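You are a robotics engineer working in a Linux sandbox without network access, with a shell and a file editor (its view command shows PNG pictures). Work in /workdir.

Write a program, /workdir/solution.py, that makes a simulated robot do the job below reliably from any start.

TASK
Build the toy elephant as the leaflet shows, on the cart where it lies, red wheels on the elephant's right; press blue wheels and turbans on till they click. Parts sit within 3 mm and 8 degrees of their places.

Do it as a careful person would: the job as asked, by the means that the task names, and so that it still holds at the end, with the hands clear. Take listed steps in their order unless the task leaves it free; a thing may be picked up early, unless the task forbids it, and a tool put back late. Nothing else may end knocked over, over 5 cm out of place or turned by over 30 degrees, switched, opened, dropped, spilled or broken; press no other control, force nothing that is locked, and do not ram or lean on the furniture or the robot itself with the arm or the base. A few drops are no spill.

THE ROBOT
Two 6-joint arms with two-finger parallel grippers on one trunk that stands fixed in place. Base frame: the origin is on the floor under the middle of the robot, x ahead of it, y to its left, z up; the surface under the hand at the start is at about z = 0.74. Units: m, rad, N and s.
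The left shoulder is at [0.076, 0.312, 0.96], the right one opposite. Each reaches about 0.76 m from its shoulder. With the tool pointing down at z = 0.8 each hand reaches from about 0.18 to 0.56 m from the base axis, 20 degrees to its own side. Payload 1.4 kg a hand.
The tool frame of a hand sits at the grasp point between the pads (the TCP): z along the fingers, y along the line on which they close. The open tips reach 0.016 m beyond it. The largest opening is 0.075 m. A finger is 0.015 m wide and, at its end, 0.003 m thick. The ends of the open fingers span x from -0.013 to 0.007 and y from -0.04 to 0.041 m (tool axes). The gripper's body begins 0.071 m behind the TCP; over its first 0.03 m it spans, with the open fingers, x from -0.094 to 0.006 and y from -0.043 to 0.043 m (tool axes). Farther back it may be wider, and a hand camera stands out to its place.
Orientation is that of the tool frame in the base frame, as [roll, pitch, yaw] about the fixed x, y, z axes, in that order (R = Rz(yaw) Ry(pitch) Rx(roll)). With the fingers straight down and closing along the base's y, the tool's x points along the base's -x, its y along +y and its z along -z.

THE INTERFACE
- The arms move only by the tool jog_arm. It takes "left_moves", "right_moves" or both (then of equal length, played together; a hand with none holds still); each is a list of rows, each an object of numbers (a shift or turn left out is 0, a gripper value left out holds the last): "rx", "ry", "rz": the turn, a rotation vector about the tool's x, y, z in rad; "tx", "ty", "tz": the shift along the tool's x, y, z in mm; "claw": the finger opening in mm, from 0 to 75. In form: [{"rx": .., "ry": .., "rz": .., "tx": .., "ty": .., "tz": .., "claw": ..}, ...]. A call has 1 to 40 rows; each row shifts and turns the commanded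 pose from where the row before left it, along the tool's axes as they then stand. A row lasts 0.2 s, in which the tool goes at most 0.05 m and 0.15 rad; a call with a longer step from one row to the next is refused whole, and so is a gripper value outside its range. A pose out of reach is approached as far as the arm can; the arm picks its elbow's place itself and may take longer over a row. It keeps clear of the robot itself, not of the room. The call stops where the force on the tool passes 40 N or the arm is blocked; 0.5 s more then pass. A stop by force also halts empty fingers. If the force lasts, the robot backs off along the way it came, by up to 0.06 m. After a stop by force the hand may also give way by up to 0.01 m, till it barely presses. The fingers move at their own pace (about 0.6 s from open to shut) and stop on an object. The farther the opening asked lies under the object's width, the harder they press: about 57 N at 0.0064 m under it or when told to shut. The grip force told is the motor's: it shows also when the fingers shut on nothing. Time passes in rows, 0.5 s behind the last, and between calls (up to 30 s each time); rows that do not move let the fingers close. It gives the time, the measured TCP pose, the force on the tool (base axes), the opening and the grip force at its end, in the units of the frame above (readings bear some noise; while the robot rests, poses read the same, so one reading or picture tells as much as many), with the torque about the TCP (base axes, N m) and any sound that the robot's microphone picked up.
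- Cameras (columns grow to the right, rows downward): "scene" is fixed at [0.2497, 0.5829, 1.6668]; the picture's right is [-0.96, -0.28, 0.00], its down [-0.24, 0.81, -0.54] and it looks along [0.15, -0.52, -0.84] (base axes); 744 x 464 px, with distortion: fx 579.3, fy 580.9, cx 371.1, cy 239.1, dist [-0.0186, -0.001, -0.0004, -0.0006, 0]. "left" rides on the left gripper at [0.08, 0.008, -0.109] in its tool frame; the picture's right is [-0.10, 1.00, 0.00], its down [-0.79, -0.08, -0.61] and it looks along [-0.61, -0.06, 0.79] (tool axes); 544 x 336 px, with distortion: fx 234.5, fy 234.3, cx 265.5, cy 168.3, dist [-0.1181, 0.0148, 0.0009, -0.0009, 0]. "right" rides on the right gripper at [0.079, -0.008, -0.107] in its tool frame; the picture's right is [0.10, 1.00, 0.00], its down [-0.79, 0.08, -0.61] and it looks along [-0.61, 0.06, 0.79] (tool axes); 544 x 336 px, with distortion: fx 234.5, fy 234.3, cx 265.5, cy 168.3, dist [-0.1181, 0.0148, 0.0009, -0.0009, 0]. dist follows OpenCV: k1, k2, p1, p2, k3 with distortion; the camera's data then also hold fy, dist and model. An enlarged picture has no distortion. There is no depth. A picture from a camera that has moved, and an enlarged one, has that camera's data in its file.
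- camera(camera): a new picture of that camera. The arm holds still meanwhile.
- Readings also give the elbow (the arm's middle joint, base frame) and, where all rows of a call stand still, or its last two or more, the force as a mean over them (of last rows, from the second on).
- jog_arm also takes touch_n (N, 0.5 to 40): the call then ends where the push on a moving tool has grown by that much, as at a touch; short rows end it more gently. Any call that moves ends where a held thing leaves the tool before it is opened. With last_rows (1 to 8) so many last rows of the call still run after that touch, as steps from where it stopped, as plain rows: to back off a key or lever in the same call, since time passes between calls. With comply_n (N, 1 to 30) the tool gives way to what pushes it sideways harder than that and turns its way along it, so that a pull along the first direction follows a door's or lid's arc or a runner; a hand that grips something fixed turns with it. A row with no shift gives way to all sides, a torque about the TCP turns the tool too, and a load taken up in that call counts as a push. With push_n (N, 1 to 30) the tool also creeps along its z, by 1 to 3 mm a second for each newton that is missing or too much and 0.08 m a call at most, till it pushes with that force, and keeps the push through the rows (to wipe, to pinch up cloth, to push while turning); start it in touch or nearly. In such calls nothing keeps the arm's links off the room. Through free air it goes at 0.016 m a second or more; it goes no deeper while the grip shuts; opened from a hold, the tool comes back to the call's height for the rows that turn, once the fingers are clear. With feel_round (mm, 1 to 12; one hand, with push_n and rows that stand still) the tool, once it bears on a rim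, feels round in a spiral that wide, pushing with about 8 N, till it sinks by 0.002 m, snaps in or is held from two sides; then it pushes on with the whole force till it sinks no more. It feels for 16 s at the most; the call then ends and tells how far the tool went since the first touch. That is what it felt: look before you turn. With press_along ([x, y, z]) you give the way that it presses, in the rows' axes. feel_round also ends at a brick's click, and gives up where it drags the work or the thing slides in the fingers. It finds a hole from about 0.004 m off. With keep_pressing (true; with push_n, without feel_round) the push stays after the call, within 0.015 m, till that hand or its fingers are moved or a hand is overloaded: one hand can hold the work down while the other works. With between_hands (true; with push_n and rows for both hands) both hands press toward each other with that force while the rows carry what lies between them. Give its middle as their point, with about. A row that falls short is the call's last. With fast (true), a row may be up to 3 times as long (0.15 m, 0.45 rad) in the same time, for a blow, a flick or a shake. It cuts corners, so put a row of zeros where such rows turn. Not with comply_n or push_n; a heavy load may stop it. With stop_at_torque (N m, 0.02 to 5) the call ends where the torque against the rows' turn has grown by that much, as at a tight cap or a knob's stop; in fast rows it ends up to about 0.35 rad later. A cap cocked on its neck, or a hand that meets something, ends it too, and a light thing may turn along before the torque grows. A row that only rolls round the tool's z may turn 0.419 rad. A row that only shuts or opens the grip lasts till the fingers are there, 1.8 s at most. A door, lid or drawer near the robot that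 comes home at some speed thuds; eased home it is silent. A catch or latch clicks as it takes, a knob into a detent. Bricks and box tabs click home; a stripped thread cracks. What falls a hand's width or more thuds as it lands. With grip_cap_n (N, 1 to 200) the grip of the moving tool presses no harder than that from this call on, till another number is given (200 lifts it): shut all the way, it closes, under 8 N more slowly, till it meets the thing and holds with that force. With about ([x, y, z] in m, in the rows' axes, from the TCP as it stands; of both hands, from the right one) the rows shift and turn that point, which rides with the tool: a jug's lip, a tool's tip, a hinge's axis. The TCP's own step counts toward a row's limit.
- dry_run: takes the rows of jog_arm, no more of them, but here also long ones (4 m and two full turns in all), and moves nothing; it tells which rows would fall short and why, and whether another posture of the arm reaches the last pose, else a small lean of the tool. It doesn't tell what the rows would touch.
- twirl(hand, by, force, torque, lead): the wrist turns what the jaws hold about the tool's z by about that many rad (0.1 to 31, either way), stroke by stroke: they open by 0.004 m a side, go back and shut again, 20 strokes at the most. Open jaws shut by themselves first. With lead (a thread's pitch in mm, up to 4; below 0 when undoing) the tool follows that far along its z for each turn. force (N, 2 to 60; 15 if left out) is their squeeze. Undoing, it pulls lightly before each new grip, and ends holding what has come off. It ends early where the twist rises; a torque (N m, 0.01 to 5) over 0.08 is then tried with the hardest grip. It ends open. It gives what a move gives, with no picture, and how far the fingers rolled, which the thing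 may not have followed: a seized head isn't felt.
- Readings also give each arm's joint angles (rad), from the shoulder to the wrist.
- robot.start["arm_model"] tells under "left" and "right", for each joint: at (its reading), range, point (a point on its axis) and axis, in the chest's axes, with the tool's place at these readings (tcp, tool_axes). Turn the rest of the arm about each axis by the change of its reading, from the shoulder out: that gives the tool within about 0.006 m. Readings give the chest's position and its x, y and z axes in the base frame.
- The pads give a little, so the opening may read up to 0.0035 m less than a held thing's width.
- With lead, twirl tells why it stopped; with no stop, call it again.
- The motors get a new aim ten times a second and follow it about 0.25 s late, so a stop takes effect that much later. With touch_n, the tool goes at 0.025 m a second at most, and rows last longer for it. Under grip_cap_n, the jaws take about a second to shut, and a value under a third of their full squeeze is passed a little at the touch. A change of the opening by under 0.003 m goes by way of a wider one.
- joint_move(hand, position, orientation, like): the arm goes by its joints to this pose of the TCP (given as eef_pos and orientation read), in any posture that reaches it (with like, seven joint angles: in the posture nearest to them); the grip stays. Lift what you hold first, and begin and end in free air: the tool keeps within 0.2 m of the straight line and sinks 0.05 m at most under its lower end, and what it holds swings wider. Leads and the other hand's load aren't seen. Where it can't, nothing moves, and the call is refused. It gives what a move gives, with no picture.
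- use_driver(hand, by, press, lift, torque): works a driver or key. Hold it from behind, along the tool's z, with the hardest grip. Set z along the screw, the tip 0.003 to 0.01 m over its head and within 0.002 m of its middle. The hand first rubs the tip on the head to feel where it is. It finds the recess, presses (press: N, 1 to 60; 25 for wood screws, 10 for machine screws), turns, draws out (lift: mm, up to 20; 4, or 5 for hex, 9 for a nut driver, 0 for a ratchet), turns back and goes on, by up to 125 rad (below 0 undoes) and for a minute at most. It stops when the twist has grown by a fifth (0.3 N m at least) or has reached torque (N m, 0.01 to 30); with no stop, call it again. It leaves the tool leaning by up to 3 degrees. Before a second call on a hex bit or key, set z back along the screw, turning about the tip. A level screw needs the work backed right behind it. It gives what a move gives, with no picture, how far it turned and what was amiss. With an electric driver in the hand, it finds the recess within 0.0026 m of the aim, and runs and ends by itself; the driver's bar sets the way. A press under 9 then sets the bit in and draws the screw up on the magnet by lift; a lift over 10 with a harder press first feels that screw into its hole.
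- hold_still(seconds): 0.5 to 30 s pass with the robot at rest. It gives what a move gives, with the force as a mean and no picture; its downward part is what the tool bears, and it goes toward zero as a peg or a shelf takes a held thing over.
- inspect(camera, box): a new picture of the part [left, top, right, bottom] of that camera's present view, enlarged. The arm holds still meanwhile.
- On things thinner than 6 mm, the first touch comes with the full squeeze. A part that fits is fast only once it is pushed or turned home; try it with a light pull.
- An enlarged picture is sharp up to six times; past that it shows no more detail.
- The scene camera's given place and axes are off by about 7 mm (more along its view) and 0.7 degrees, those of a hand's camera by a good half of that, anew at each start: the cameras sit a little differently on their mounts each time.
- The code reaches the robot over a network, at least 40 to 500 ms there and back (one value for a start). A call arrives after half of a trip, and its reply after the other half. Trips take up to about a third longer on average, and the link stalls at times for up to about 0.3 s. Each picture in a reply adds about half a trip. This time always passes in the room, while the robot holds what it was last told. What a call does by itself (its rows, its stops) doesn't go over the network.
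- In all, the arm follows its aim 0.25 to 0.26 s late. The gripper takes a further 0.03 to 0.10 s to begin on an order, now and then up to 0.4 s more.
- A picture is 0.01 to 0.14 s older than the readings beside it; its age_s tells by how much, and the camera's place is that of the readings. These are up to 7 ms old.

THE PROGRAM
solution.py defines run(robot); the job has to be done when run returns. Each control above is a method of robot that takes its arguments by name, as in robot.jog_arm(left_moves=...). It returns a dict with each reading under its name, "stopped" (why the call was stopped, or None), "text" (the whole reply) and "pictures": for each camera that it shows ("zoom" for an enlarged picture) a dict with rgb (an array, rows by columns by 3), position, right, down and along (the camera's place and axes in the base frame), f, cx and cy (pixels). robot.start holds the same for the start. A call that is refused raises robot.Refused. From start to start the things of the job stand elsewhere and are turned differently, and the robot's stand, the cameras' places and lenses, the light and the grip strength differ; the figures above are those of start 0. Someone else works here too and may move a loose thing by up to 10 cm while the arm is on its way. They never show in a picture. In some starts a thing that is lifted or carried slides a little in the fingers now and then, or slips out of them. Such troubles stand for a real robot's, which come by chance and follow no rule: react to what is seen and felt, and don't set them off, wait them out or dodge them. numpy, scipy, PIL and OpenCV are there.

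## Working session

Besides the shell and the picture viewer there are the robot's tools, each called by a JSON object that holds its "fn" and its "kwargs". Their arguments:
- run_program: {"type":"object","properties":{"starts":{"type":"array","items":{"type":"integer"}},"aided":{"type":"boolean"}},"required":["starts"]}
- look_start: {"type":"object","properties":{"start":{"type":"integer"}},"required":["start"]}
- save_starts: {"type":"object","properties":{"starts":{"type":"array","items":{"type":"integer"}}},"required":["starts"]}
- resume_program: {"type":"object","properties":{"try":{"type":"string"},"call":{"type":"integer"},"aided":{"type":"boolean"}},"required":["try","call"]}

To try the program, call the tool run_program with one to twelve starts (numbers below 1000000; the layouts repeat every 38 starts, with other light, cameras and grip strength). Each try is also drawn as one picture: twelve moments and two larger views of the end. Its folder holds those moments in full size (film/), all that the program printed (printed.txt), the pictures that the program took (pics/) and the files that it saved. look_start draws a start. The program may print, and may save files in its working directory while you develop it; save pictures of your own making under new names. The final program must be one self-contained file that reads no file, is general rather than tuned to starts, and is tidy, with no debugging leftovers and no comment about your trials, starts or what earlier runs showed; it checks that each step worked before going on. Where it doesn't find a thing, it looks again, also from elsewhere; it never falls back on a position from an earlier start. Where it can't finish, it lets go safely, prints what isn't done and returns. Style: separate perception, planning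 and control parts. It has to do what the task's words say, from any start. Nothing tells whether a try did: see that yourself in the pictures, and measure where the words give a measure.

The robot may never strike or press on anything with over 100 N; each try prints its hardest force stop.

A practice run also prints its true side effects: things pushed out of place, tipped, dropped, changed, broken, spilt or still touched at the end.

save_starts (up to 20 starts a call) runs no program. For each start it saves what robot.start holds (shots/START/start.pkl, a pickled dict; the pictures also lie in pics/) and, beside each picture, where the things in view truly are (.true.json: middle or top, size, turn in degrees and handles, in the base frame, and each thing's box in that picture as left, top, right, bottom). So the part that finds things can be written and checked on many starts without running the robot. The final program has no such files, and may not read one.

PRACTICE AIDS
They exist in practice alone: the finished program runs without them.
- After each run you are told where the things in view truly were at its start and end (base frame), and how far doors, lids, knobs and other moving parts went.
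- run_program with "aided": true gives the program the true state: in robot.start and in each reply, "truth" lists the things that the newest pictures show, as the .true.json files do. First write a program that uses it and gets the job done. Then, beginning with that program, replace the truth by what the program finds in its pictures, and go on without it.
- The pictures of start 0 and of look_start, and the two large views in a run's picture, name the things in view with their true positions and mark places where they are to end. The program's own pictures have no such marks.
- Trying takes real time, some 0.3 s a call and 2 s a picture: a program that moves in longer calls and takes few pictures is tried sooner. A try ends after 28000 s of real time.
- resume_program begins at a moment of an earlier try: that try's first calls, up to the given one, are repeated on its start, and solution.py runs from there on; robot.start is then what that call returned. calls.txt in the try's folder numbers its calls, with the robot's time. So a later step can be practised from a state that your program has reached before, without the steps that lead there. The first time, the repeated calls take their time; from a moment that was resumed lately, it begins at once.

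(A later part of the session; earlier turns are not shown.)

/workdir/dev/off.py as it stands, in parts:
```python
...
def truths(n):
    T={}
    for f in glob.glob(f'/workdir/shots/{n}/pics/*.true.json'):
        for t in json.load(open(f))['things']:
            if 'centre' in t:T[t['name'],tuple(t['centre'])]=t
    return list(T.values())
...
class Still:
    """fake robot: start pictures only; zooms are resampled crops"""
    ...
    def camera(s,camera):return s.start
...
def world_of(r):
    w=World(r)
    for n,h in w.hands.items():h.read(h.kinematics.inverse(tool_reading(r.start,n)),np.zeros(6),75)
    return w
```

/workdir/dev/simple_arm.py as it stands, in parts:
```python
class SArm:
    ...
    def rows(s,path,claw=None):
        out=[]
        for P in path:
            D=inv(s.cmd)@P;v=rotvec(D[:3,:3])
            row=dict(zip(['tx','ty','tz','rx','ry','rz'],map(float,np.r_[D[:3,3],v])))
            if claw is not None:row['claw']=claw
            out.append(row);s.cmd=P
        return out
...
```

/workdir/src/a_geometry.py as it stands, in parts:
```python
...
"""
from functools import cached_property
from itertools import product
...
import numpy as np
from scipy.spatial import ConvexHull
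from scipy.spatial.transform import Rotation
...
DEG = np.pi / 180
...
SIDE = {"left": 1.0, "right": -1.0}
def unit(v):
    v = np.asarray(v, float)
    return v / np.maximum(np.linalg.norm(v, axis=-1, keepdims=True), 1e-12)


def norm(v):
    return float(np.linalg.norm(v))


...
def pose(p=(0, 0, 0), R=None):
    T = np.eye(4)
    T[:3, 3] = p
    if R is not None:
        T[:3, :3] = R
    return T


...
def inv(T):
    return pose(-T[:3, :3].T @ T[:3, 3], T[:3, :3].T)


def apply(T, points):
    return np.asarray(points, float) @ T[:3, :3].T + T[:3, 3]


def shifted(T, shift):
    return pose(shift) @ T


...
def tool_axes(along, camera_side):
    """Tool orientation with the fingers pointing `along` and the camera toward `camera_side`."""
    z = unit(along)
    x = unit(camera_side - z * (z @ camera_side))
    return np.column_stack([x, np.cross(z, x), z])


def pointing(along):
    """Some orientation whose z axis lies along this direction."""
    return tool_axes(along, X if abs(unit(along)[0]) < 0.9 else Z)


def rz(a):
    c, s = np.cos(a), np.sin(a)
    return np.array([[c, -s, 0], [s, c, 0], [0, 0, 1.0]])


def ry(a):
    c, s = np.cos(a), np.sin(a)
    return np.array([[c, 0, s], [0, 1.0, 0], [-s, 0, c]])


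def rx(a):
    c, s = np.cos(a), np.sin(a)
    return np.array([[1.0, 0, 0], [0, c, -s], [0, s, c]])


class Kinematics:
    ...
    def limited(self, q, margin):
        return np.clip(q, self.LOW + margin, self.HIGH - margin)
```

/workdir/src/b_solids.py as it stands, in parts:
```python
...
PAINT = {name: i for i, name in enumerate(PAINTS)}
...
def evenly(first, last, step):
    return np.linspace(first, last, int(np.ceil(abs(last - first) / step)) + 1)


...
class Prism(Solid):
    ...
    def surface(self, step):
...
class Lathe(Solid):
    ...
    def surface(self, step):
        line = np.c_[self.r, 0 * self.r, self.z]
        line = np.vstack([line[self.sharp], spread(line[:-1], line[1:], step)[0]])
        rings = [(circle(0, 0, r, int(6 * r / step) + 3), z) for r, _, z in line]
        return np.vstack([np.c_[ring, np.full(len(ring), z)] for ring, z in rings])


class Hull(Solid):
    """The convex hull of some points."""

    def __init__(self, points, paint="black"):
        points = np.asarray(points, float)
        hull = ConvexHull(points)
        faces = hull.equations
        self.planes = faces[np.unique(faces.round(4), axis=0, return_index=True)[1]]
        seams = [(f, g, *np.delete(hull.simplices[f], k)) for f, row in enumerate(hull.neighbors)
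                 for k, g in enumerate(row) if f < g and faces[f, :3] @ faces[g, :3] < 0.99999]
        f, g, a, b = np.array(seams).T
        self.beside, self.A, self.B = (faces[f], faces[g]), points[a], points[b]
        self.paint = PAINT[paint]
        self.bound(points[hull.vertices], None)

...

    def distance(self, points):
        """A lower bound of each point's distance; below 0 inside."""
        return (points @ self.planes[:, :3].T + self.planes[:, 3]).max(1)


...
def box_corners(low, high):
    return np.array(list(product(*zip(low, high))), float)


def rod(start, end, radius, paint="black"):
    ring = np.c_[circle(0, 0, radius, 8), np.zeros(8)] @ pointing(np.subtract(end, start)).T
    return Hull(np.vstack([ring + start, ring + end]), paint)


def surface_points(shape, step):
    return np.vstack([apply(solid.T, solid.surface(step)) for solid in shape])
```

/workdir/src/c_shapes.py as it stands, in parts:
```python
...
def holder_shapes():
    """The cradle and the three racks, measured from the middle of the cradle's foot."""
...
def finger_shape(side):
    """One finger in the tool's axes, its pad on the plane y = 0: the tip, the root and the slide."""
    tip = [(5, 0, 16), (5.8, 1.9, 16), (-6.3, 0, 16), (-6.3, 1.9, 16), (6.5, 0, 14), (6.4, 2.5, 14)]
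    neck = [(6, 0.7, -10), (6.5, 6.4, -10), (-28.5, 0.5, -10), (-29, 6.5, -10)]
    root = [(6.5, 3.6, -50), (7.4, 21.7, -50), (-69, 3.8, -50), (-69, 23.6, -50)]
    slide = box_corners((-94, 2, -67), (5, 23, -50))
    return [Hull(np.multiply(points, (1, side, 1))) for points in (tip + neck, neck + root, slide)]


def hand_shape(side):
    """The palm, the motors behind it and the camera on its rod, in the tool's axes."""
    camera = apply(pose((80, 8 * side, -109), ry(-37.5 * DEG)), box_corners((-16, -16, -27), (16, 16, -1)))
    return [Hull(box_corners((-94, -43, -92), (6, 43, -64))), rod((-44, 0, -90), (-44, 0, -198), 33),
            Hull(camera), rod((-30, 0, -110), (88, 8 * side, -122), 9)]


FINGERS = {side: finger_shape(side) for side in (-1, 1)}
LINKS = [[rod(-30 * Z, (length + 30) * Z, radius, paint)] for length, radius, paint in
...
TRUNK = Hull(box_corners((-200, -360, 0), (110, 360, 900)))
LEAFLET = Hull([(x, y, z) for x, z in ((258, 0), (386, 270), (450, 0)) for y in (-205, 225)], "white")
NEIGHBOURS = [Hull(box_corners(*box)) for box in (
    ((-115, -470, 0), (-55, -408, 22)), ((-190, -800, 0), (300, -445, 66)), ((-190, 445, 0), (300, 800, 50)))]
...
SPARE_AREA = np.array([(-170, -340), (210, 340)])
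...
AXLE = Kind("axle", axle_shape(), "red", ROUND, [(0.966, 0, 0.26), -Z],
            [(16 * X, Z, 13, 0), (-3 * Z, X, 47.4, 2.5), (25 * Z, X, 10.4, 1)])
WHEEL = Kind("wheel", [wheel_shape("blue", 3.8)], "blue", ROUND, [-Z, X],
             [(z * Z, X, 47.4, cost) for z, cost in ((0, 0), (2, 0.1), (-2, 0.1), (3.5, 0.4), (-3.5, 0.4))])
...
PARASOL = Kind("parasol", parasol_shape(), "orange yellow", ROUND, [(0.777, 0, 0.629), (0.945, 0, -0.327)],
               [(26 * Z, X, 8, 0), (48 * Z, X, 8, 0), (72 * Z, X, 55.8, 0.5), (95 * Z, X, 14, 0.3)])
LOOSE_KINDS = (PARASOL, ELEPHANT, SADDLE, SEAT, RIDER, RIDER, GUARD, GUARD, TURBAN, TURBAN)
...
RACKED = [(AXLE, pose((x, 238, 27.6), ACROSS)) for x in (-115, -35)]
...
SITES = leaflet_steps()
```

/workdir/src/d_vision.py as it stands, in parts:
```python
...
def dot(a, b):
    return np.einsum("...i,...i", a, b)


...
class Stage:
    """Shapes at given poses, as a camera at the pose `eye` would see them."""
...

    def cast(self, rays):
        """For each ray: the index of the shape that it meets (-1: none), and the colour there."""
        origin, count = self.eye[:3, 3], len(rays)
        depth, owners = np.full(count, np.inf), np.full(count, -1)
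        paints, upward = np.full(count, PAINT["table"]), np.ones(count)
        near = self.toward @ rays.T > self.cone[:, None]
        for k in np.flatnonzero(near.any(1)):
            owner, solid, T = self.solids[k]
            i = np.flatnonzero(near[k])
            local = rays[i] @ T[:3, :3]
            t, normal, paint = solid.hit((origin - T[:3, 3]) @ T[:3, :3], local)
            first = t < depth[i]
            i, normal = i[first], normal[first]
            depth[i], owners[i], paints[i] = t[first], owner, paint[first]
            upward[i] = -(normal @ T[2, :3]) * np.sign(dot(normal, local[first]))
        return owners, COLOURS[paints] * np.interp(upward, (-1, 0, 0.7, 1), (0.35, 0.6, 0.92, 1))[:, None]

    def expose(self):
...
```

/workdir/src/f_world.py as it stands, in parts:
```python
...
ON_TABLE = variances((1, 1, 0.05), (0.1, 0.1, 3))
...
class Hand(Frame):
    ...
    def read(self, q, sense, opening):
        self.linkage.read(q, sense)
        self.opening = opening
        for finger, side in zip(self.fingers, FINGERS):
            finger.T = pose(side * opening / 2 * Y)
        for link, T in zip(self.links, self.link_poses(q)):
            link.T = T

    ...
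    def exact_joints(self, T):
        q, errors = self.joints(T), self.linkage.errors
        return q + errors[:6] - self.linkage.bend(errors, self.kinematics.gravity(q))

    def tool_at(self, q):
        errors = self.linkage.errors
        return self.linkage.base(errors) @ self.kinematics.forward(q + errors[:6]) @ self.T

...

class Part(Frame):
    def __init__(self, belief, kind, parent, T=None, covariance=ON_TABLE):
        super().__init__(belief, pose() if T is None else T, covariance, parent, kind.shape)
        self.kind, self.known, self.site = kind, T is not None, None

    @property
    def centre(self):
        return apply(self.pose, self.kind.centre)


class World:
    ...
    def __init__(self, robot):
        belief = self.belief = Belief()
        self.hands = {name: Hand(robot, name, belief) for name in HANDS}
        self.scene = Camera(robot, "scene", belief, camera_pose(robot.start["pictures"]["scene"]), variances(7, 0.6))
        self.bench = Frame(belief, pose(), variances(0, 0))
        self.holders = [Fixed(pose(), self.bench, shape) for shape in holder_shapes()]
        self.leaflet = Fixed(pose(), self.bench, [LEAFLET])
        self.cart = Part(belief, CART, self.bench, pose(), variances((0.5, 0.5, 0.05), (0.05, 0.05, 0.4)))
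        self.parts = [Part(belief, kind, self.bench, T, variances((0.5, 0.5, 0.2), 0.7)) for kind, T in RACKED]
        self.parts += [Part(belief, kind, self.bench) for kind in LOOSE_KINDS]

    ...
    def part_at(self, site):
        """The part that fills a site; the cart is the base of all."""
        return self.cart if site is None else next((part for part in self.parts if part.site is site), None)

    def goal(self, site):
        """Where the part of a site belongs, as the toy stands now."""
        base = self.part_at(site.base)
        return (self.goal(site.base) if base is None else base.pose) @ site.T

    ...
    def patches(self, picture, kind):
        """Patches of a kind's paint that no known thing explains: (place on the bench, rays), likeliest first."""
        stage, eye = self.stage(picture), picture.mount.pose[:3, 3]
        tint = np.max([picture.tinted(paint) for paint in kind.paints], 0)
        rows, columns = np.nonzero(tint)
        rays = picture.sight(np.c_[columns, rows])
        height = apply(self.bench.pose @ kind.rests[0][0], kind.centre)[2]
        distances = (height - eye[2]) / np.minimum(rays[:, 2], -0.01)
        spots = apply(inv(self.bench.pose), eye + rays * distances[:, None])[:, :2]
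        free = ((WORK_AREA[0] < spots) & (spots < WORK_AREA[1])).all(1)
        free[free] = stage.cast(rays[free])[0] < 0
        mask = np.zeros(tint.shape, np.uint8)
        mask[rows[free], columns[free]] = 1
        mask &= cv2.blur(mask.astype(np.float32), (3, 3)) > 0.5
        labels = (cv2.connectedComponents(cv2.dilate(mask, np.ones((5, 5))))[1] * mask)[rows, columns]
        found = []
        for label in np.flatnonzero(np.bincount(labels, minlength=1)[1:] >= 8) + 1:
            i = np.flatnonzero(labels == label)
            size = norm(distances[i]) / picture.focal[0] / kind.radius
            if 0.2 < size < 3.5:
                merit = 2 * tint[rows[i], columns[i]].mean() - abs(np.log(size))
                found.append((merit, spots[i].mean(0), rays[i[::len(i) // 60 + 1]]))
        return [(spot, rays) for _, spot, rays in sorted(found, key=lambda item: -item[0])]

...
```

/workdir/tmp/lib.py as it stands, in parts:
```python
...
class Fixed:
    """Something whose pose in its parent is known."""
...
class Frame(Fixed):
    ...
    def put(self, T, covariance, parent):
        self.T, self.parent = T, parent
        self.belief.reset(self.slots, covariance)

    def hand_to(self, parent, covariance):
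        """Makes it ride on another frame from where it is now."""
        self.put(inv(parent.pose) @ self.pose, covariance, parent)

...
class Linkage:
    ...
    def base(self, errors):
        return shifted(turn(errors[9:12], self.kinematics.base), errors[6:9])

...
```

View /workdir/tmp/a.png

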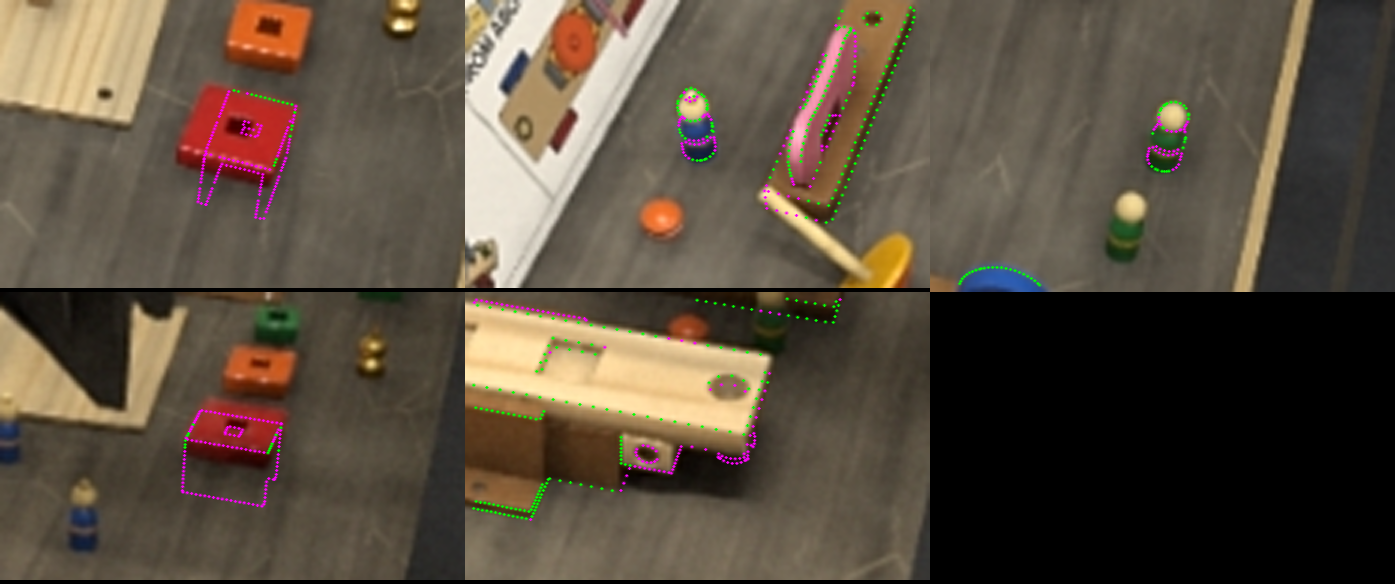

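```bash
cd /workdir && python - <<'EOF'
s=open('src/f_world.py').read()
s=s.replace('''                merit = 2 * tint[rows[i], columns[i]].mean() - abs(np.log(size))
''','''                thin, long = np.linalg.eigvalsh(np.cov(rows[i], columns[i])) + 0.1
                merit = 3 * tint[rows[i], columns[i]].mean() - abs(np.log(size)) - 0.3 * np.log(long / thin)
''')
open('src/f_world.py','w').write(s)
EOF
cat > src/g_plan.py <<'EOF'


# ======================================================================
# Planning: clearance, grips, regrasps, viewpoints and paths
# ======================================================================

JOINT_MARGIN = 0.05
REGRASP_COST, CLEARING_COST = 3.0, 5.0


def body_points(body, step=25):
    return np.vstack([apply(T, hull.samples(step)) for shape, T in body for hull in shape])


def body_gaps(body, points, reach):
    """Each point's distance from a body of hulls, or `reach` if it is farther."""
    gaps = np.full(len(points), float(reach))
    hulls = [(hull, T) for shape, T in body for hull in shape]
    centres = np.array([T[:3, :3] @ hull.centre + T[:3, 3] for hull, T in hulls])
    limits = (np.array([hull.radius for hull, _ in hulls]) + reach) ** 2 - dot(centres, centres)
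    for (hull, T), near in zip(hulls, dot(points, points) - 2 * centres @ points.T < limits[:, None]):
        i = np.flatnonzero(near)
        if len(i):
            gaps[i] = np.minimum(gaps[i], hull.distance((points[i] - T[:3, 3]) @ T[:3, :3]) - hull.padding)
    return gaps


class Clutter:
    """What a hand has to keep clear of. Loose parts count apart, since they could be moved away."""

    def __init__(self, world, without=()):
        things = [thing for thing in world.things() if thing not in without]
        clouds = [apply(thing.pose, thing.points) for thing in things]
        self.things, self.points = things, np.vstack(clouds)
        self.owners = np.repeat(np.arange(len(things)), [len(cloud) for cloud in clouds])
        self.loose = np.array([world.lies_loose(thing) for thing in things])[self.owners]
        self.to_bench = inv(world.bench.pose)

    def room(self, body, reach):
        """The body's distance from the table, the leaflet, the neighbours' things and the robot's stand."""
        points = body_points(body)
        local = apply(self.to_bench, points)
        zones = [zone.distance(local).min() for zone in (LEAFLET, *NEIGHBOURS)]
        lowest = min((hull.corners @ (self.to_bench @ T)[2, :3]).min() + (self.to_bench @ T)[2, 3] - hull.padding
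                     for shape, T in body for hull in shape)
        return min(reach, lowest, TRUNK.distance(points).min(), *zones)

    def gap(self, body, reach):
        return min(self.room(body, reach), body_gaps(body, self.points, reach).min())

    def judge(self, body, only_loose=False):
        """The cost of the body's nearness to things, and the loose parts that are in its way."""
        gaps = body_gaps(body, self.points, 6)
        blocking = np.unique(self.owners[self.loose & (gaps < 1.5)])
        counted = ~np.isin(self.owners, blocking) & (self.loose | (not only_loose))
        least = min(gaps[counted].min(initial=6), 6 if only_loose else self.room(body, 6))
        return np.inf if least < 0.8 else 2 * (1 - least / 6) ** 2, {self.things[i] for i in blocking}


class Grip:
    """The tool's pose in a part's frame, with the width that the fingers close on."""

    def __init__(self, T, width, cost=0.0):
        self.T, self.width, self.cost = T, width, cost


@cache
def grips(kind):
    """All ways to hold a kind of part, short of those that follow from its symmetry."""
    found = []
    for point, closing, width, cost in kind.pinches:
        on_axis = kind.round and not np.any(point[:2])
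        for flip, angle, depth in product((1,) if on_axis else (1, -1), np.arange(0, 360, 10) * DEG, (7, 10.5, 13)):
            T = pose(point, pointing(flip * closing) @ rz(angle) @ rx(np.pi / 2)) @ pose(-depth * Z)
            body = [(shape, T @ pose(side * (width / 2 + 1) * Y)) for side, shape in FINGERS.items()]
            if body_gaps([*body, (PALM, T)], kind.points, 2).min() > 0.5:
                found.append(Grip(T, width, cost + ((depth - 7) / 7) ** 2))
    return found


def strain(hand, tools):
    """The cost of holding the tool at each of these poses: near a joint's limit, or leaning."""
    margin = hand.margin(tools)
    lean = np.arccos(np.clip(-tools[..., 2, 2], -1, 1))
    cost = 1.5 * np.clip(1 - margin / 0.3, 0, 1) ** 2 + 0.8 * lean ** 2 + tools[..., 2, 1] ** 2
    return np.where(margin < JOINT_MARGIN, np.inf, cost)


class Stance:
    """A hand at a part's place. `lead_in` leads from there to where the hand waits with the part, and
    `lead_out` to where it waits without it; the fingers are `opening` apart on the way."""

    def __init__(self, cost, hand=None, grip=None, tool=None, opening=0, lead_in=None, lead_out=None, blockers=()):
        self.cost, self.hand, self.grip, self.tool, self.opening = cost, hand, grip, tool, opening
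        self.lead_in, self.lead_out, self.blockers = lead_in, lead_out, blockers


class Place:
    """A pose at which a part may be taken or left; a site of the toy if `site` is given."""

    def __init__(self, kind, T, clutter, site=None):
        self.kind, self.T, self.clutter, self.site = kind, T, clutter, site
        self.lead_in = 25 * Z if site is None else -(site.depth + 12) * T[:3, :3] @ site.way

    def options(self, hand, held):
        """For each of these grips' poses and each of the part's symmetries: the tool's pose and its least cost."""
        tools = (self.T @ self.kind.symmetries) @ held[:, None]
        costs = np.full(tools.shape[:2], np.inf)
        heights = self.clutter.to_bench[2] @ tools
        above = (heights[..., :3] @ HAND_EXTREMES.T).min(-1) + heights[..., 3] > 0.8
        costs[above] = np.maximum(strain(hand, tools[above]), strain(hand, shifted(tools[above], self.lead_in)))
        return tools, costs

    def stance(self, hand, grip):
        (tools,), (costs,) = self.options(hand, grip.T[None])
        best = Stance(np.inf)
        for i in np.argsort(costs):
            if costs[i] + 0.15 >= best.cost:
                break
            best = min(best, self.examine(hand, grip, tools[i], costs[i], best.cost), key=lambda stance: stance.cost)
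        return best

    def examine(self, hand, grip, tool, least, most=np.inf):
        """The best stance with the tool at this pose, if it can cost less than `most`."""
        best = Stance(most if np.isinf(most) else np.inf)
        for spare, narrowness in ((18, 0), (10, 0.2), (5, 0.4)):
            opening = min(grip.width + spare, 75)
            nearness, blockers = self.clutter.judge(hand.body(tool, opening))
            cost = least + narrowness * (1 if self.site else 3) + nearness
            if cost + CLEARING_COST * len(blockers) >= min(most, best.cost):
                continue
            upward = unit(Z - tool[:3, 1] * tool[2, 1] - 0.01 * tool[:3, 2])
            for way in (upward, -tool[:3, 2]):
                lead_out = self.way_out(hand, tool, opening, way)
                if lead_out is None:
                    continue
                passed = [self.clutter.judge(hand.body(shifted(tool, share * lead), opening))
                          for lead in (self.lead_in, lead_out) for share in (0.4, 1)]
                passed += self.swept
                crowd = blockers.union(*(others for _, others in passed))
                total = cost + max(0, max(c for c, _ in passed) - nearness) + CLEARING_COST * len(crowd)
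                if total < best.cost:
                    best = Stance(total, hand, grip, tool, opening, self.lead_in, lead_out, crowd)
                if total < cost + 0.3:
                    break
        return best

    @cached_property
    def swept(self):
        """How near the part itself comes to loose things on its way in to a site."""
        shares = evenly(0, 1, 20 / norm(self.lead_in)) if self.site else ()
        return [self.clutter.judge([(self.kind.hulls, shifted(self.T, share * self.lead_in))], True) for share in shares]

    def way_out(self, hand, tool, opening, way):
        """The shift along this way that takes the open hand clear of the part, or None."""
        own = apply(self.T, self.kind.points)
        length = np.clip(((own - apply(tool, 16 * Z)) @ way).max() + 14, 25, 60)
        for _ in range(3):
            if hand.margin(shifted(tool, length * way)) > 0.02:
                clear = all(body_gaps(hand.body(shifted(tool, d * way), opening)[:3], own, 2).min() > 1
                            for d in evenly(8, length, 15))
                return length * way if clear else None
            length -= 4
        return None


class Transfer:
    """The next carry of a part: how to take it, and how and where to leave it."""

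    def __init__(self, part, cost, take, leave, place):
        self.part, self.cost, self.take, self.leave, self.place = part, cost, take, leave, place


class Planner:
    def __init__(self, world):
        self.world = world

    def spare_spots(self, part, clutter):
        """Free spots on the table: near the part, near either arm, and where both arms reach."""
        bench = self.world.bench.pose
        grid = np.array(list(product(*(np.arange(low, high + 1, 15) for low, high in SPARE_AREA.T), [0])), float)
        if not all(self.world.part_at(site) for site in SITES if site.kind is WHEEL):
            grid = grid[(np.abs(grid[:, 0]) > 135 + part.kind.radius) | (np.abs(grid[:, 1] - 20) > 125 + part.kind.radius)]
        spots = apply(bench, grid)
        room = cKDTree(clutter.points[::3, :2]).query(spots[:, :2])[0] - part.kind.radius
        spots, cramped = spots[room > 10], np.clip(45 - room[room > 10], 0, None)
        away = [np.abs(np.linalg.norm(spots[:, :2] - hand.kinematics.base[:2], axis=1) - 340)
                for hand in self.world.hands.values()]
        near = np.linalg.norm(spots - part.centre, axis=1)
        aims = [*away, np.max(away, 0), np.max(away, 0) + 0.5 * near, np.min(away, 0) + near]
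        return spots[sorted({int(np.argmin(aim + 4 * cramped)) for aim in aims})] if len(spots) else []

    def spare_places(self, part, clutter, rests):
        return [Place(part.kind, pose(spot, rz(yaw)) @ rest, clutter)
                for spot in self.spare_spots(part, clutter) for rest, period in rests
                for yaw in np.arange(0, period - 0.01, 30 * DEG)]

    def transfer(self, part, site, shun=()):
        """The first carry of the cheapest way to bring a part to a site, or None."""
        kind, clutter = part.kind, Clutter(self.world, [part])
        ends = [Place(kind, part.pose, clutter), Place(kind, self.world.goal(site), clutter, site)]
        racks = [Place(kind, self.world.bench.pose @ T, clutter) for T in self.world.free_racks(kind)]
        best = self.cheapest(part, ends, shun)
        for rests, bearable in ((kind.rests[:1], 3 + REGRASP_COST), (kind.rests, 30)):
            if best is None or best.cost > bearable:
                best = self.cheapest(part, ends + racks + self.spare_places(part, clutter, rests), shun) or best
        return best

    def clearing(self, part):
        """A carry that takes a part out of the way, or None."""
        clutter = Clutter(self.world, [part])
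        spares = [place for place in self.spare_places(part, clutter, part.kind.rests)
                  if norm(apply(place.T, part.kind.centre) - part.centre) > 60
                  and place.T[2, :3] @ part.pose[2, :3] > 0.9]
        return self.cheapest(part, [Place(part.kind, part.pose, clutter), *spares], (), len(spares)) if spares else None

    def cheapest(self, part, places, shun, goals=1):
        """A lazy shortest path of carries from the first place to one of the next `goals` places."""
        hands, ways = list(self.world.hands.values()), grips(part.kind)
        holds = list(product(hands, ways))
        held = np.array([grip.T for grip in ways])
        costs = np.array([np.concatenate([place.options(hand, held)[1].min(1) for hand in hands]) for place in places])
        tolls = np.array([REGRASP_COST + grip.cost + sum(
            hand is stance.hand and norm(gap(grip.T, stance.grip.T) * [1, 1, 1, 30, 30, 30]) < 12 for stance in shun)
            for hand, grip in holds])
        for _ in range(400):
            chain, total = self.shortest(costs, tolls, goals)
            if chain is None:
                return None
            stances = [places[place].remembered(*holds[hold]) for place, hold in chain]
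            rise = sum(stance.cost - costs[link] for stance, link in zip(stances, chain))
            if rise < 0.25:
                return Transfer(part, total + rise - REGRASP_COST, stances[0], stances[1], places[chain[1][0]])
            for stance, link in zip(stances, chain):
                costs[link] = stance.cost
        return None

    @staticmethod
    def shortest(costs, tolls, goals):
        """The (place, hold) pairs along the cheapest chain of up to four carries, and its cost."""
        reached, chains = np.r_[0, np.full(len(costs) - 1, np.inf)], {0: []}
        fresh = np.array([0])
        for _ in range(4):
            taking = reached[fresh, None] + costs[fresh]
            leaving = taking.min(0) + tolls + costs
            sources, holds, totals = fresh[taking.argmin(0)], leaving.argmin(1), leaving.min(1)
            fresh = np.flatnonzero(totals < reached)
            chains.update({i: chains[sources[holds[i]]] + [(sources[holds[i]], holds[i]), (i, holds[i])] for i in fresh})
            reached = np.minimum(reached, totals)
            if not len(fresh) or reached[1:1 + goals].min() < reached[fresh].min() + REGRASP_COST:
                break
        goal = 1 + int(reached[1:1 + goals].argmin())
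        return chains.get(goal), reached[goal]

    def backing(self, hand, axle):
        """A stance with the shut fingertips against the middle of an axle's red wheel, or None."""
        clutter, T, best = Clutter(self.world, [axle]), axle.pose, Stance(np.inf)
        fingers = np.vstack([hull.corners for shape in FINGERS.values() for hull in shape[:1]])
        touches = []
        for slant, roll in product(np.array([20, 30, 45]) * DEG, np.arange(0, 360, 15) * DEG):
            R = ry(np.pi / 2 - slant) @ rz(roll)
            corners = fingers @ R.T
            if fingers[corners[:, 2].argmax(), 2] > 13:
                touches.append(pose(-corners[corners[:, 2] > corners[:, 2].max() - 0.3].mean(0), R))
        tools = ((T @ AXLE.symmetries) @ np.array(touches)[:, None]).reshape(-1, 4, 4)
        costs = strain(hand, tools) + 3 * np.abs(tools[:, :3, 0] @ T[:3, 2])
        lead = -10 * T[:3, 2]
        for i in np.argsort(costs)[:150]:
            if costs[i] < best.cost:
                verdicts = [clutter.judge(hand.body(shifted(tools[i], shift), 0)) for shift in (-lead, lead)]
                blockers = verdicts[0][1] | verdicts[1][1]
                cost = costs[i] + verdicts[0][0] + verdicts[1][0] + CLEARING_COST * len(blockers)
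                if cost < best.cost:
                    best = Stance(cost, hand, Grip(inv(T) @ tools[i], 0), tools[i], 0, lead, lead, blockers)
        return best if best.hand else None

    def viewpoint(self, hand, point, elevation, distance, across=None, skip=0):
        """A tool pose from which the hand's camera sees a point, if possible at right angles to `across`."""
        world, mount = self.world, inv(hand.camera.T)
        tools, costs = [], []
        for azimuth, raised, farther, roll, nod in product(np.arange(0, 360, 20) * DEG, (0, 15, -15), (0, 60),
                                                           np.arange(0, 360, 45) * DEG, (0, 22, -22)):
            out = rz(azimuth) @ ry(-(elevation + raised) * DEG) @ X
            tools.append(pose(point + (distance + farther) * out, tool_axes(-out, Z + 0.01 * X) @ rz(roll) @ rx(nod * DEG)))
            costs.append(abs(raised) / 30 + farther / 150 + abs(nod) / 100 + (0 if across is None else 3 * (out @ across) ** 2))
        tools = np.array(tools) @ mount
        costs = np.array(costs) + 0.3 * strain(hand, tools)
        clutter, other = Clutter(world, [hand.held]), world.other(hand)
        rival = body_points(other.body(other.pose, other.opening))
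        screens = [(frame.shape, frame.pose) for frame in (*world.things(), world.leaflet, other, *other.fingers, *other.links)]
        passed = []
        for i in np.argsort(costs)[:np.isfinite(costs).sum()][:300]:
            eye, body = tools[i] @ hand.camera.T, hand.body(tools[i], hand.opening)
            sight = point - eye[:3, 3]
            if any(unit(sight) @ earlier > 0.85 for earlier in passed):
                continue
            if clutter.gap(body, 25) < 25 or body_gaps(body, rival, 60).min() < 60:
                continue
            if Stage(None, eye, screens).depths(unit(sight)[None])[0] > norm(sight) - 18:
                if len(passed) == skip:
                    return tools[i]
                passed.append(unit(sight))
        return None

    def path(self, hand, goal, opening):
        """Joint angles that lead from where a hand is, over whatever lies between, to a tool pose; or None."""
        clutter, kinematics = Clutter(self.world, [hand.held]), hand.kinematics
        ends = [hand.joints(hand.pose), hand.joints(goal)]
        count = int(max(np.abs(ends[1] - ends[0]).max() / 0.15, norm(gap(goal, hand.pose)[:3]) / 20)) + 2
        line = [hand.tool_at(q) for q in np.linspace(*ends, count)]

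        def joints(T, height):
            return kinematics.limited(hand.joints(shifted(T, (height - T[2, 3]) * Z)), 0.02)

        def clearance(q):
            return clutter.gap(self.laden(hand, hand.tool_at(q), opening), 22)

        heights = []
        spare = np.minimum(clearance(ends[0]) - 0.5 + 10 * np.arange(count), clearance(ends[1]) - 0.5 + 10 * np.arange(count)[::-1])
        for T, need in zip(line, np.minimum(spare, 20)):
            height = next((h for h in T[2, 3] + np.arange(0, 330, 15) if clearance(joints(T, h)) >= need), None)
            if height is None:
                return None
            heights.append(height)
        heights = np.maximum.reduce([heights, heights[1:] + heights[-1:], heights[:1] + heights[:-1]])
        heights = np.minimum(np.maximum.accumulate(heights), np.maximum.accumulate(heights[::-1])[::-1])
        steps = [(line[0], h) for h in evenly(line[0][2, 3], heights[0], 25)] + list(zip(line, heights))
        steps += [(line[-1], h) for h in evenly(heights[-1], line[-1][2, 3], 20)[:-1]]
        return [joints(T, height) for T, height in steps] + [hand.exact_joints(goal)]

    @staticmethod
    def laden(hand, T, opening):
        """The hand's body with what it holds."""
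        return hand.body(T, opening) + ([(hand.held.kind.hulls, T @ hand.held.T)] if hand.held else [])

    def nears_other(self, hand, tools, opening, least):
        other = self.world.other(hand)
        rival = body_points(self.laden(other, other.pose, other.opening))
        return any(body_gaps(self.laden(hand, T, opening), rival, least).min() < least for T in tools)

    @staticmethod
    def rest_pose(hand):
        """High and out to the side, clear of the work and of the other arm."""
        outward = rz(SIDE[hand.name] * 55 * DEG) @ X
        return pose(hand.kinematics.base + 270 * outward + 60 * Z, tool_axes(0.3 * outward - Z, -outward))
EOF
python - <<'EOF'
import re
def sub(f,a,b):
    s=open(f).read();assert a in s,(f,a);open(f,'w').write(s.replace(a,b))
sub('src/a_geometry.py','from functools import cached_property','from functools import cache, cached_property')
sub('src/a_geometry.py','import ConvexHull','import ConvexHull, cKDTree')
sub('src/b_solids.py','''    """The convex hull of some points."""

    def __init__(self, points, paint="black"):
''','''    """The convex hull of some points; plans keep `padding` more room around it."""

    def __init__(self, points, paint="black", padding=0):
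''')
sub('src/b_solids.py','''        self.paint = PAINT[paint]
''','''        self.paint, self.padding = PAINT[paint], padding
''')
sub('src/b_solids.py','''    def distance(self, points):''','''    @cached_property
    def samples(self):
        return self.surface(25)

    def distance(self, points):''')
sub('src/b_solids.py','''def rod(start, end, radius, paint="black"):''','''def rod(start, end, radius, paint="black", padding=4):''')
sub('src/b_solids.py','ring + end]), paint)','ring + end]), paint, padding)')
sub('src/g_plan.py','def body_points(body, step=25):\n    return np.vstack([apply(T, hull.samples(step))','def body_points(body):\n    return np.vstack([apply(T, hull.samples)')
sub('src/g_plan.py','best = Stance(most if np.isinf(most) else np.inf)','best = Stance(np.inf)')
sub('src/g_plan.py','''    def stance(self, hand, grip):
        (tools,)''','''    def stance(self, hand, grip):
        if (hand, grip) in self.stances:
            return self.stances[hand, grip]
        (tools,)''')
sub('src/g_plan.py','''key=lambda stance: stance.cost)
        return best
''','''key=lambda stance: stance.cost)
        self.stances[hand, grip] = best
        return best
''')
sub('src/g_plan.py','self.kind, self.T, self.clutter, self.site = kind, T, clutter, site','self.kind, self.T, self.clutter, self.site, self.stances = kind, T, clutter, site, {}')
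sub('src/g_plan.py','.remembered(','.stance(')
sub('src/c_shapes.py','''for points in (tip + neck, neck + root, slide)]''','''
            for points, padding in ((tip + neck, 0), (neck + root, 0), (slide, 3))]''')
sub('src/c_shapes.py','Hull(np.multiply(points, (1, side, 1))) \n','Hull(np.multiply(points, (1, side, 1)), padding=padding)\n')
sub('src/c_shapes.py','''    return [Hull(box_corners((-94, -43, -92), (6, 43, -64))), rod((-44, 0, -90), (-44, 0, -198), 33),
            Hull(camera), rod(''','''    return [*PALM, rod((-44, 0, -90), (-44, 0, -198), 33), Hull(camera, padding=4), rod(''')
sub('src/c_shapes.py','''FINGERS = {''','''PALM = [Hull(box_corners((-94, -43, -92), (6, 43, -64)), padding=3)]
HAND_EXTREMES = np.array([(5.5, 0, 16), (-6.3, 0, 16), (105, 0, -118), (93, 0, -100),
                          *product((-94, 5), (-25, 25), [-50]), *product((-94, 5), (-43, 43), [-64]), (-44, 0, -200)])
FINGERS = {''')
sub('src/d_vision.py','''    def cast(self, rays):
        """For each ray: the index of the shape that it meets (-1: none), and the colour there."""
''','''    def trace(self, rays):
        """For each ray: the index of the shape that it meets (-1: none), the colour there and the distance."""
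''')
sub('src/d_vision.py','''(0.35, 0.6, 0.92, 1))[:, None]
''','''(0.35, 0.6, 0.92, 1))[:, None], depth

    def cast(self, rays):
        return self.trace(rays)[:2]

    def depths(self, rays):
        return self.trace(rays)[2]
''')
sub('src/f_world.py','''class Part(Frame):''','''class Holder(Fixed):
    def __init__(self, bench, shape):
        super().__init__(pose(), bench, shape)
        self.points = surface_points(shape, 4)


class Part(Frame):''')
sub('src/f_world.py','[Fixed(pose(), self.bench, shape) for shape in holder_shapes()]','[Holder(self.bench, shape) for shape in holder_shapes()]')
sub('src/f_world.py','self.kind, self.known, self.site = kind, T is not None, None','self.kind, self.points, self.known, self.site = kind, kind.points, T is not None, None')
sub('src/f_world.py','''    def goal(self, site):''','''    def lies_loose(self, thing):
        return thing in self.parts and thing.parent is self.bench and thing.kind in LOOSE_KINDS

    def free_racks(self, kind):
        return [T for racked, T in RACKED if racked is kind and all(
            norm(gap(part.pose, self.bench.pose @ T)[:3]) > 30 for part in self.parts if part.known)]

    def goal(self, site):''')
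EOF
cat > dev/ed.py <<'EOF'
def sub(f,a,b,n=1):
    import glob
    f=glob.glob('/workdir/src/'+f+'_*.py')[0] if len(f)==1 else f
    s=open(f).read();assert s.count(a)>=1,('missing',f,a);assert n==0 or s.count(a)==n,('count',s.count(a),a);open(f,'w').write(s.replace(a,b))
def between(f,a,b,new):
    import glob
    f=glob.glob('/workdir/src/'+f+'_*.py')[0] if len(f)==1 else f
    s=open(f).read();i=s.index(a);j=s.index(b,i+1) if b else len(s);open(f,'w').write(s[:i]+new+s[j:])
EOF
cat >> dev/off.py <<'EOF'
def true_world(n,rng=None):
    rng=rng or np.random.default_rng(n);w=world_of(Still(n));tr=truths(n)
    e=[t for t in tr if 'ears' in t['name']][0]['centre'];C=np.array([e[0]*1e3-100,e[1]*1e3+187,740]);w.bench.T=pose(C)
    for p in w.parts:
        if p.known:continue
        t=[t for t in tr if t['name'].endswith(p.kind.name)][0];tr.remove(t);c=np.array(t['centre'])*1e3-C
        p.T=pose((*c[:2],0),rz(rng.uniform(0,7) if p.kind is PARASOL else t['yaw']*DEG))@p.kind.rests[0][0];p.known=True
    return w
def put_hand(h,T,o=None):h.read(h.exact_joints(T),np.zeros(6),h.opening if o is None else o)
def lean(T):return np.arccos(-T[2,2])/DEG*(1 if T[2,0]<0 else -1)
EOF
cat > dev/t13.py <<'EOF'
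from off import *
for n in map(int,sys.argv[1:]):
    w=true_world(n);pl=Planner(w);out=[];t00=time.time()
    for h in w.hands.values():put_hand(h,pl.rest_pose(h))
    for site in SITES:
        for it in range(5):
            t0=time.time()
            ts=[pl.transfer(p,site) for p in w.parts if p.kind is site.kind and p.site is None];ts=[t for t in ts if t]
            if not ts:
                out.append(f'**FAIL {site.name}**');p=[p for p in w.parts if p.kind is site.kind and p.site is None][0];p.put(site.T,ON_TABLE,w.part_at(site.base));p.site=site;break
            t=min(ts,key=lambda t:t.cost);tag='';bl=[*t.take.blockers,*t.leave.blockers]
            if site.kind is WHEEL:
                b=pl.backing(w.other(t.take.hand),w.part_at(site.base))
                if b is None:tag='**NOBACK**'
                else:bl+=b.blockers
            if bl:
                t=pl.clearing(bl[0]);tag+='clear-'
                if t is None:out.append('**NOCLEAR**');bl[0].T=shifted(bl[0].T,(0,100,0));continue
            p=t.part;h=t.take.hand;put_hand(h,pl.rest_pose(h))
            a=pl.path(h,shifted(t.take.tool,t.take.lead_out),t.take.opening);put_hand(h,t.take.tool,t.take.grip.width);p.hand_to(h,ON_TABLE);h.held=p
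            put_hand(h,shifted(t.take.tool,t.take.lead_in));b=pl.path(h,shifted(t.leave.tool,t.leave.lead_in),h.opening);put_hand(h,t.leave.tool);h.held=None
            p.hand_to(w.part_at(site.base) if t.place.site else w.bench,ON_TABLE);p.site=t.place.site
            put_hand(h,shifted(t.leave.tool,t.leave.lead_out));c=pl.path(h,pl.rest_pose(h),t.leave.opening)
            out.append(f"{tag}{p.kind.name[:3]}:{h.name[0]}{t.cost:.1f}({lean(t.take.tool):.0f},{lean(t.leave.tool):.0f}){'' if p.site else '>'}"+''.join(f'**NOPATH{k}**' for k,v in enumerate((a,b,c)) if v is None)+(f'[{time.time()-t0:.0f}s]' if time.time()-t0>5 else ''))
            if p.site:break
    print(n,w.bench.T[:2,3],f'{time.time()-t00:.0f}s',*out,flush=True)
EOF
cd dev; (timeout 550 python t13.py 0 1 2 > /tmp/o1 2>&1 & timeout 550 python t13.py 3 17 18 > /tmp/o2 2>&1; wait; cat /tmp/o1 /tmp/o2)
```

```text
0 [433.  80.] 172s axl:l3.3(-10,-10)**NOPATH0****NOPATH1**[31s] clear-sad:l0.0(0,0)>**NOPATH0****NOPATH1****NOPATH2**[12s] axl:l2.8(-0,-0)**NOPATH1****NOPATH2** **NOBACK**clear-rid:l0.0(0,0)>**NOPATH0****NOPATH1****NOPATH2**[48s] **NOBACK**whe:l0.5(0,-0)**NOPATH0****NOPATH1****NOPATH2**[17s] **NOBACK**clear-par:r0.1(11,11)>**NOPATH0****NOPATH1**[22s] **NOBACK**whe:l2.0(15,-15)**NOPATH0****NOPATH1****NOPATH2**[13s] ele:l0.2(20,20)**NOPATH0****NOPATH1****NOPATH2** ear:r0.6(20,20)**NOPATH0****NOPATH1****NOPATH2** sad:l0.0(10,10)**NOPATH0****NOPATH1****NOPATH2** sea:l0.3(10,10)**NOPATH1****NOPATH2** rid:l1.2(-0,0)**NOPATH0****NOPATH1****NOPATH2**[10s] rid:r2.2(40,40)**NOPATH0****NOPATH1****NOPATH2** tur:l1.6(0,0)**NOPATH0****NOPATH1****NOPATH2** tur:r2.4(30,30)**NOPATH0****NOPATH1****NOPATH2** par:r3.0(-39,90)**NOPATH0****NOPATH1** gua:l0.5(-10,-10)**NOPATH0****NOPATH1****NOPATH2** gua:r0.5(-20,-20)**NOPATH1****NOPATH2**
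1 [483. 130.] 64s axl:l2.7(-0,-0)**NOPATH0****NOPATH1****NOPATH2**[16s] axl:l4.0(-15,-0)**NOPATH0****NOPATH1****NOPATH2**[7s] **NOBACK**whe:l0.5(0,-0)**NOPATH0****NOPATH1****NOPATH2**[15s] **NOBACK**whe:l2.1(15,-15)**NOPATH0****NOPATH1****NOPATH2**[11s] ele:l2.4(20,20)**NOPATH0****NOPATH1****NOPATH2** ear:r1.5(50,50)**NOPATH0****NOPATH1****NOPATH2** sad:l0.1(10,10)**NOPATH1****NOPATH2** sea:l0.3(10,10)**NOPATH1****NOPATH2** rid:l1.8(20,20)**NOPATH0****NOPATH1****NOPATH2**[6s] rid:l4.8(50,50)**NOPATH0****NOPATH1** tur:l2.1(30,30)**NOPATH0****NOPATH1****NOPATH2** tur:l2.6(40,40)**NOPATH0****NOPATH1** par:r6.1(21,21)>**NOPATH0****NOPATH1** par:r2.9(-39,90)**NOPATH0****NOPATH1****NOPATH2** gua:l1.2(40,40)**NOPATH0****NOPATH1****NOPATH2** gua:r0.5(-20,-20)**NOPATH0****NOPATH1****NOPATH2**
2 [433.  80.] 73s axl:l3.3(-10,-10)**NOPATH0****NOPATH1**[15s] clear-ele:l0.4(30,30)>**NOPATH0****NOPATH1****NOPATH2**[10s] axl:l2.8(-0,-0)**NOPATH1****NOPATH2** **NOBACK**whe:l0.5(0,-0)**NOPATH0****NOPATH1****NOPATH2**[15s] **NOBACK**whe:l2.0(15,-15)**NOPATH0****NOPATH1****NOPATH2**[13s] ele:l7.1(30,30)>**NOPATH0****NOPATH1****NOPATH2** ele:l3.5(40,40)**NOPATH0****NOPATH1****NOPATH2** ear:r0.6(20,20)**NOPATH0****NOPATH1****NOPATH2** sad:l0.0(10,10)**NOPATH0****NOPATH1****NOPATH2** sea:l0.3(10,10)**NOPATH0****NOPATH1****NOPATH2** rid:l1.6(20,20)**NOPATH0****NOPATH1****NOPATH2**[8s] rid:r2.2(40,40)**NOPATH0****NOPATH1****NOPATH2** tur:r2.1(30,30)**NOPATH0****NOPATH1****NOPATH2** tur:r2.4(30,30)**NOPATH0****NOPATH1****NOPATH2** par:r4.7(-48,90)**NOPATH0****NOPATH1** gua:r1.6(50,50)**NOPATH0****NOPATH1****NOPATH2** gua:r0.5(-20,-20)**NOPATH0****NOPATH1****NOPATH2**
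3 [433.  80.] 145s clear-sad:r0.1(-10,-10)>**NOPATH0****NOPATH1**[64s] axl:l3.3(-10,-10)**NOPATH0****NOPATH1**[15s] clear-ele:l0.2(20,20)>**NOPATH0****NOPATH1****NOPATH2**[11s] axl:l2.8(-0,-0)**NOPATH1****NOPATH2** **NOBACK**whe:l0.5(0,-0)**NOPATH0****NOPATH1****NOPATH2**[17s] **NOBACK**whe:l2.0(15,-15)**NOPATH0****NOPATH1****NOPATH2**[12s] ele:l2.3(10,10)**NOPATH0****NOPATH1****NOPATH2** ear:r0.6(20,20)**NOPATH0****NOPATH1****NOPATH2** sad:l0.0(10,10)**NOPATH0****NOPATH1****NOPATH2** sea:l0.3(10,10)**NOPATH1****NOPATH2** rid:l1.2(0,0)**NOPATH0****NOPATH1****NOPATH2**[10s] rid:l2.2(40,40)**NOPATH0****NOPATH1** tur:l1.6(20,20)**NOPATH0****NOPATH1****NOPATH2** tur:r2.4(30,30)**NOPATH0****NOPATH1****NOPATH2** par:r5.9(-1,-1)> par:r2.9(-39,90) gua:l1.6(50,50)**NOPATH0****NOPATH1****NOPATH2** gua:r1.2(40,40)**NOPATH0****NOPATH1****NOPATH2**
17 [533.  80.] 126s clear-sea:l0.4(10,10)>**NOPATH0****NOPATH1**[25s] axl:l3.0(-0,-0)**NOPATH0****NOPATH1****NOPATH2**[12s] clear-sad:l1.2(30,30)>**NOPATH0****NOPATH1****NOPATH2**[8s] axl:l5.0(-20,-48)**NOPATH0****NOPATH1****NOPATH2**[6s] **NOBACK**whe:l1.7(15,-0)**NOPATH0****NOPATH1****NOPATH2**[30s] whe:r4.9(-10,-46)**NOPATH0****NOPATH1****NOPATH2**[19s] ele:l3.5(40,40)**NOPATH0****NOPATH1****NOPATH2** **FAIL ears** sad:l0.5(30,30)**NOPATH0****NOPATH1****NOPATH2** sea:l0.7(30,30)**NOPATH1****NOPATH2** rid:l1.6(20,20)**NOPATH0****NOPATH1****NOPATH2** rid:l2.6(50,50)**NOPATH0****NOPATH1****NOPATH2** tur:l2.2(-30,-30)**NOPATH0****NOPATH1****NOPATH2** tur:l2.6(40,40)**NOPATH0****NOPATH1****NOPATH2** par:r9.3(51,49)>**NOPATH0****NOPATH1** par:r2.9(-39,90)**NOPATH1****NOPATH2** gua:l2.5(50,50)**NOPATH0****NOPATH1****NOPATH2** gua:l1.4(40,40)**NOPATH0****NOPATH1**[11s]
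18 [433. -20.] 117s clear-sea:r0.4(0,0)>**NOPATH0****NOPATH1****NOPATH2**[27s] axl:l4.3(40,40)[16s] axl:l4.0(-10,-10)**NOPATH1****NOPATH2**[5s] whe:r2.3(40,40)[35s] whe:r1.1(-10,-10)**NOPATH1****NOPATH2**[5s] ele:l4.5(60,60)**NOPATH0****NOPATH1****NOPATH2** ear:r0.3(10,10)**NOPATH0****NOPATH1****NOPATH2** sad:l0.2(20,20)**NOPATH1****NOPATH2** sea:r0.4(20,20)**NOPATH1****NOPATH2** rid:r1.5(-10,-10)**NOPATH0****NOPATH1****NOPATH2**[13s] rid:r1.6(20,20)**NOPATH1****NOPATH2**[8s] tur:r1.7(-10,-10)**NOPATH0****NOPATH1****NOPATH2** tur:r2.6(40,40)**NOPATH0****NOPATH1****NOPATH2** par:r2.9(-39,90)**NOPATH0****NOPATH1** gua:r0.9(30,30)**NOPATH1****NOPATH2** gua:r0.6(-20,-20)**NOPATH0****NOPATH1**
```

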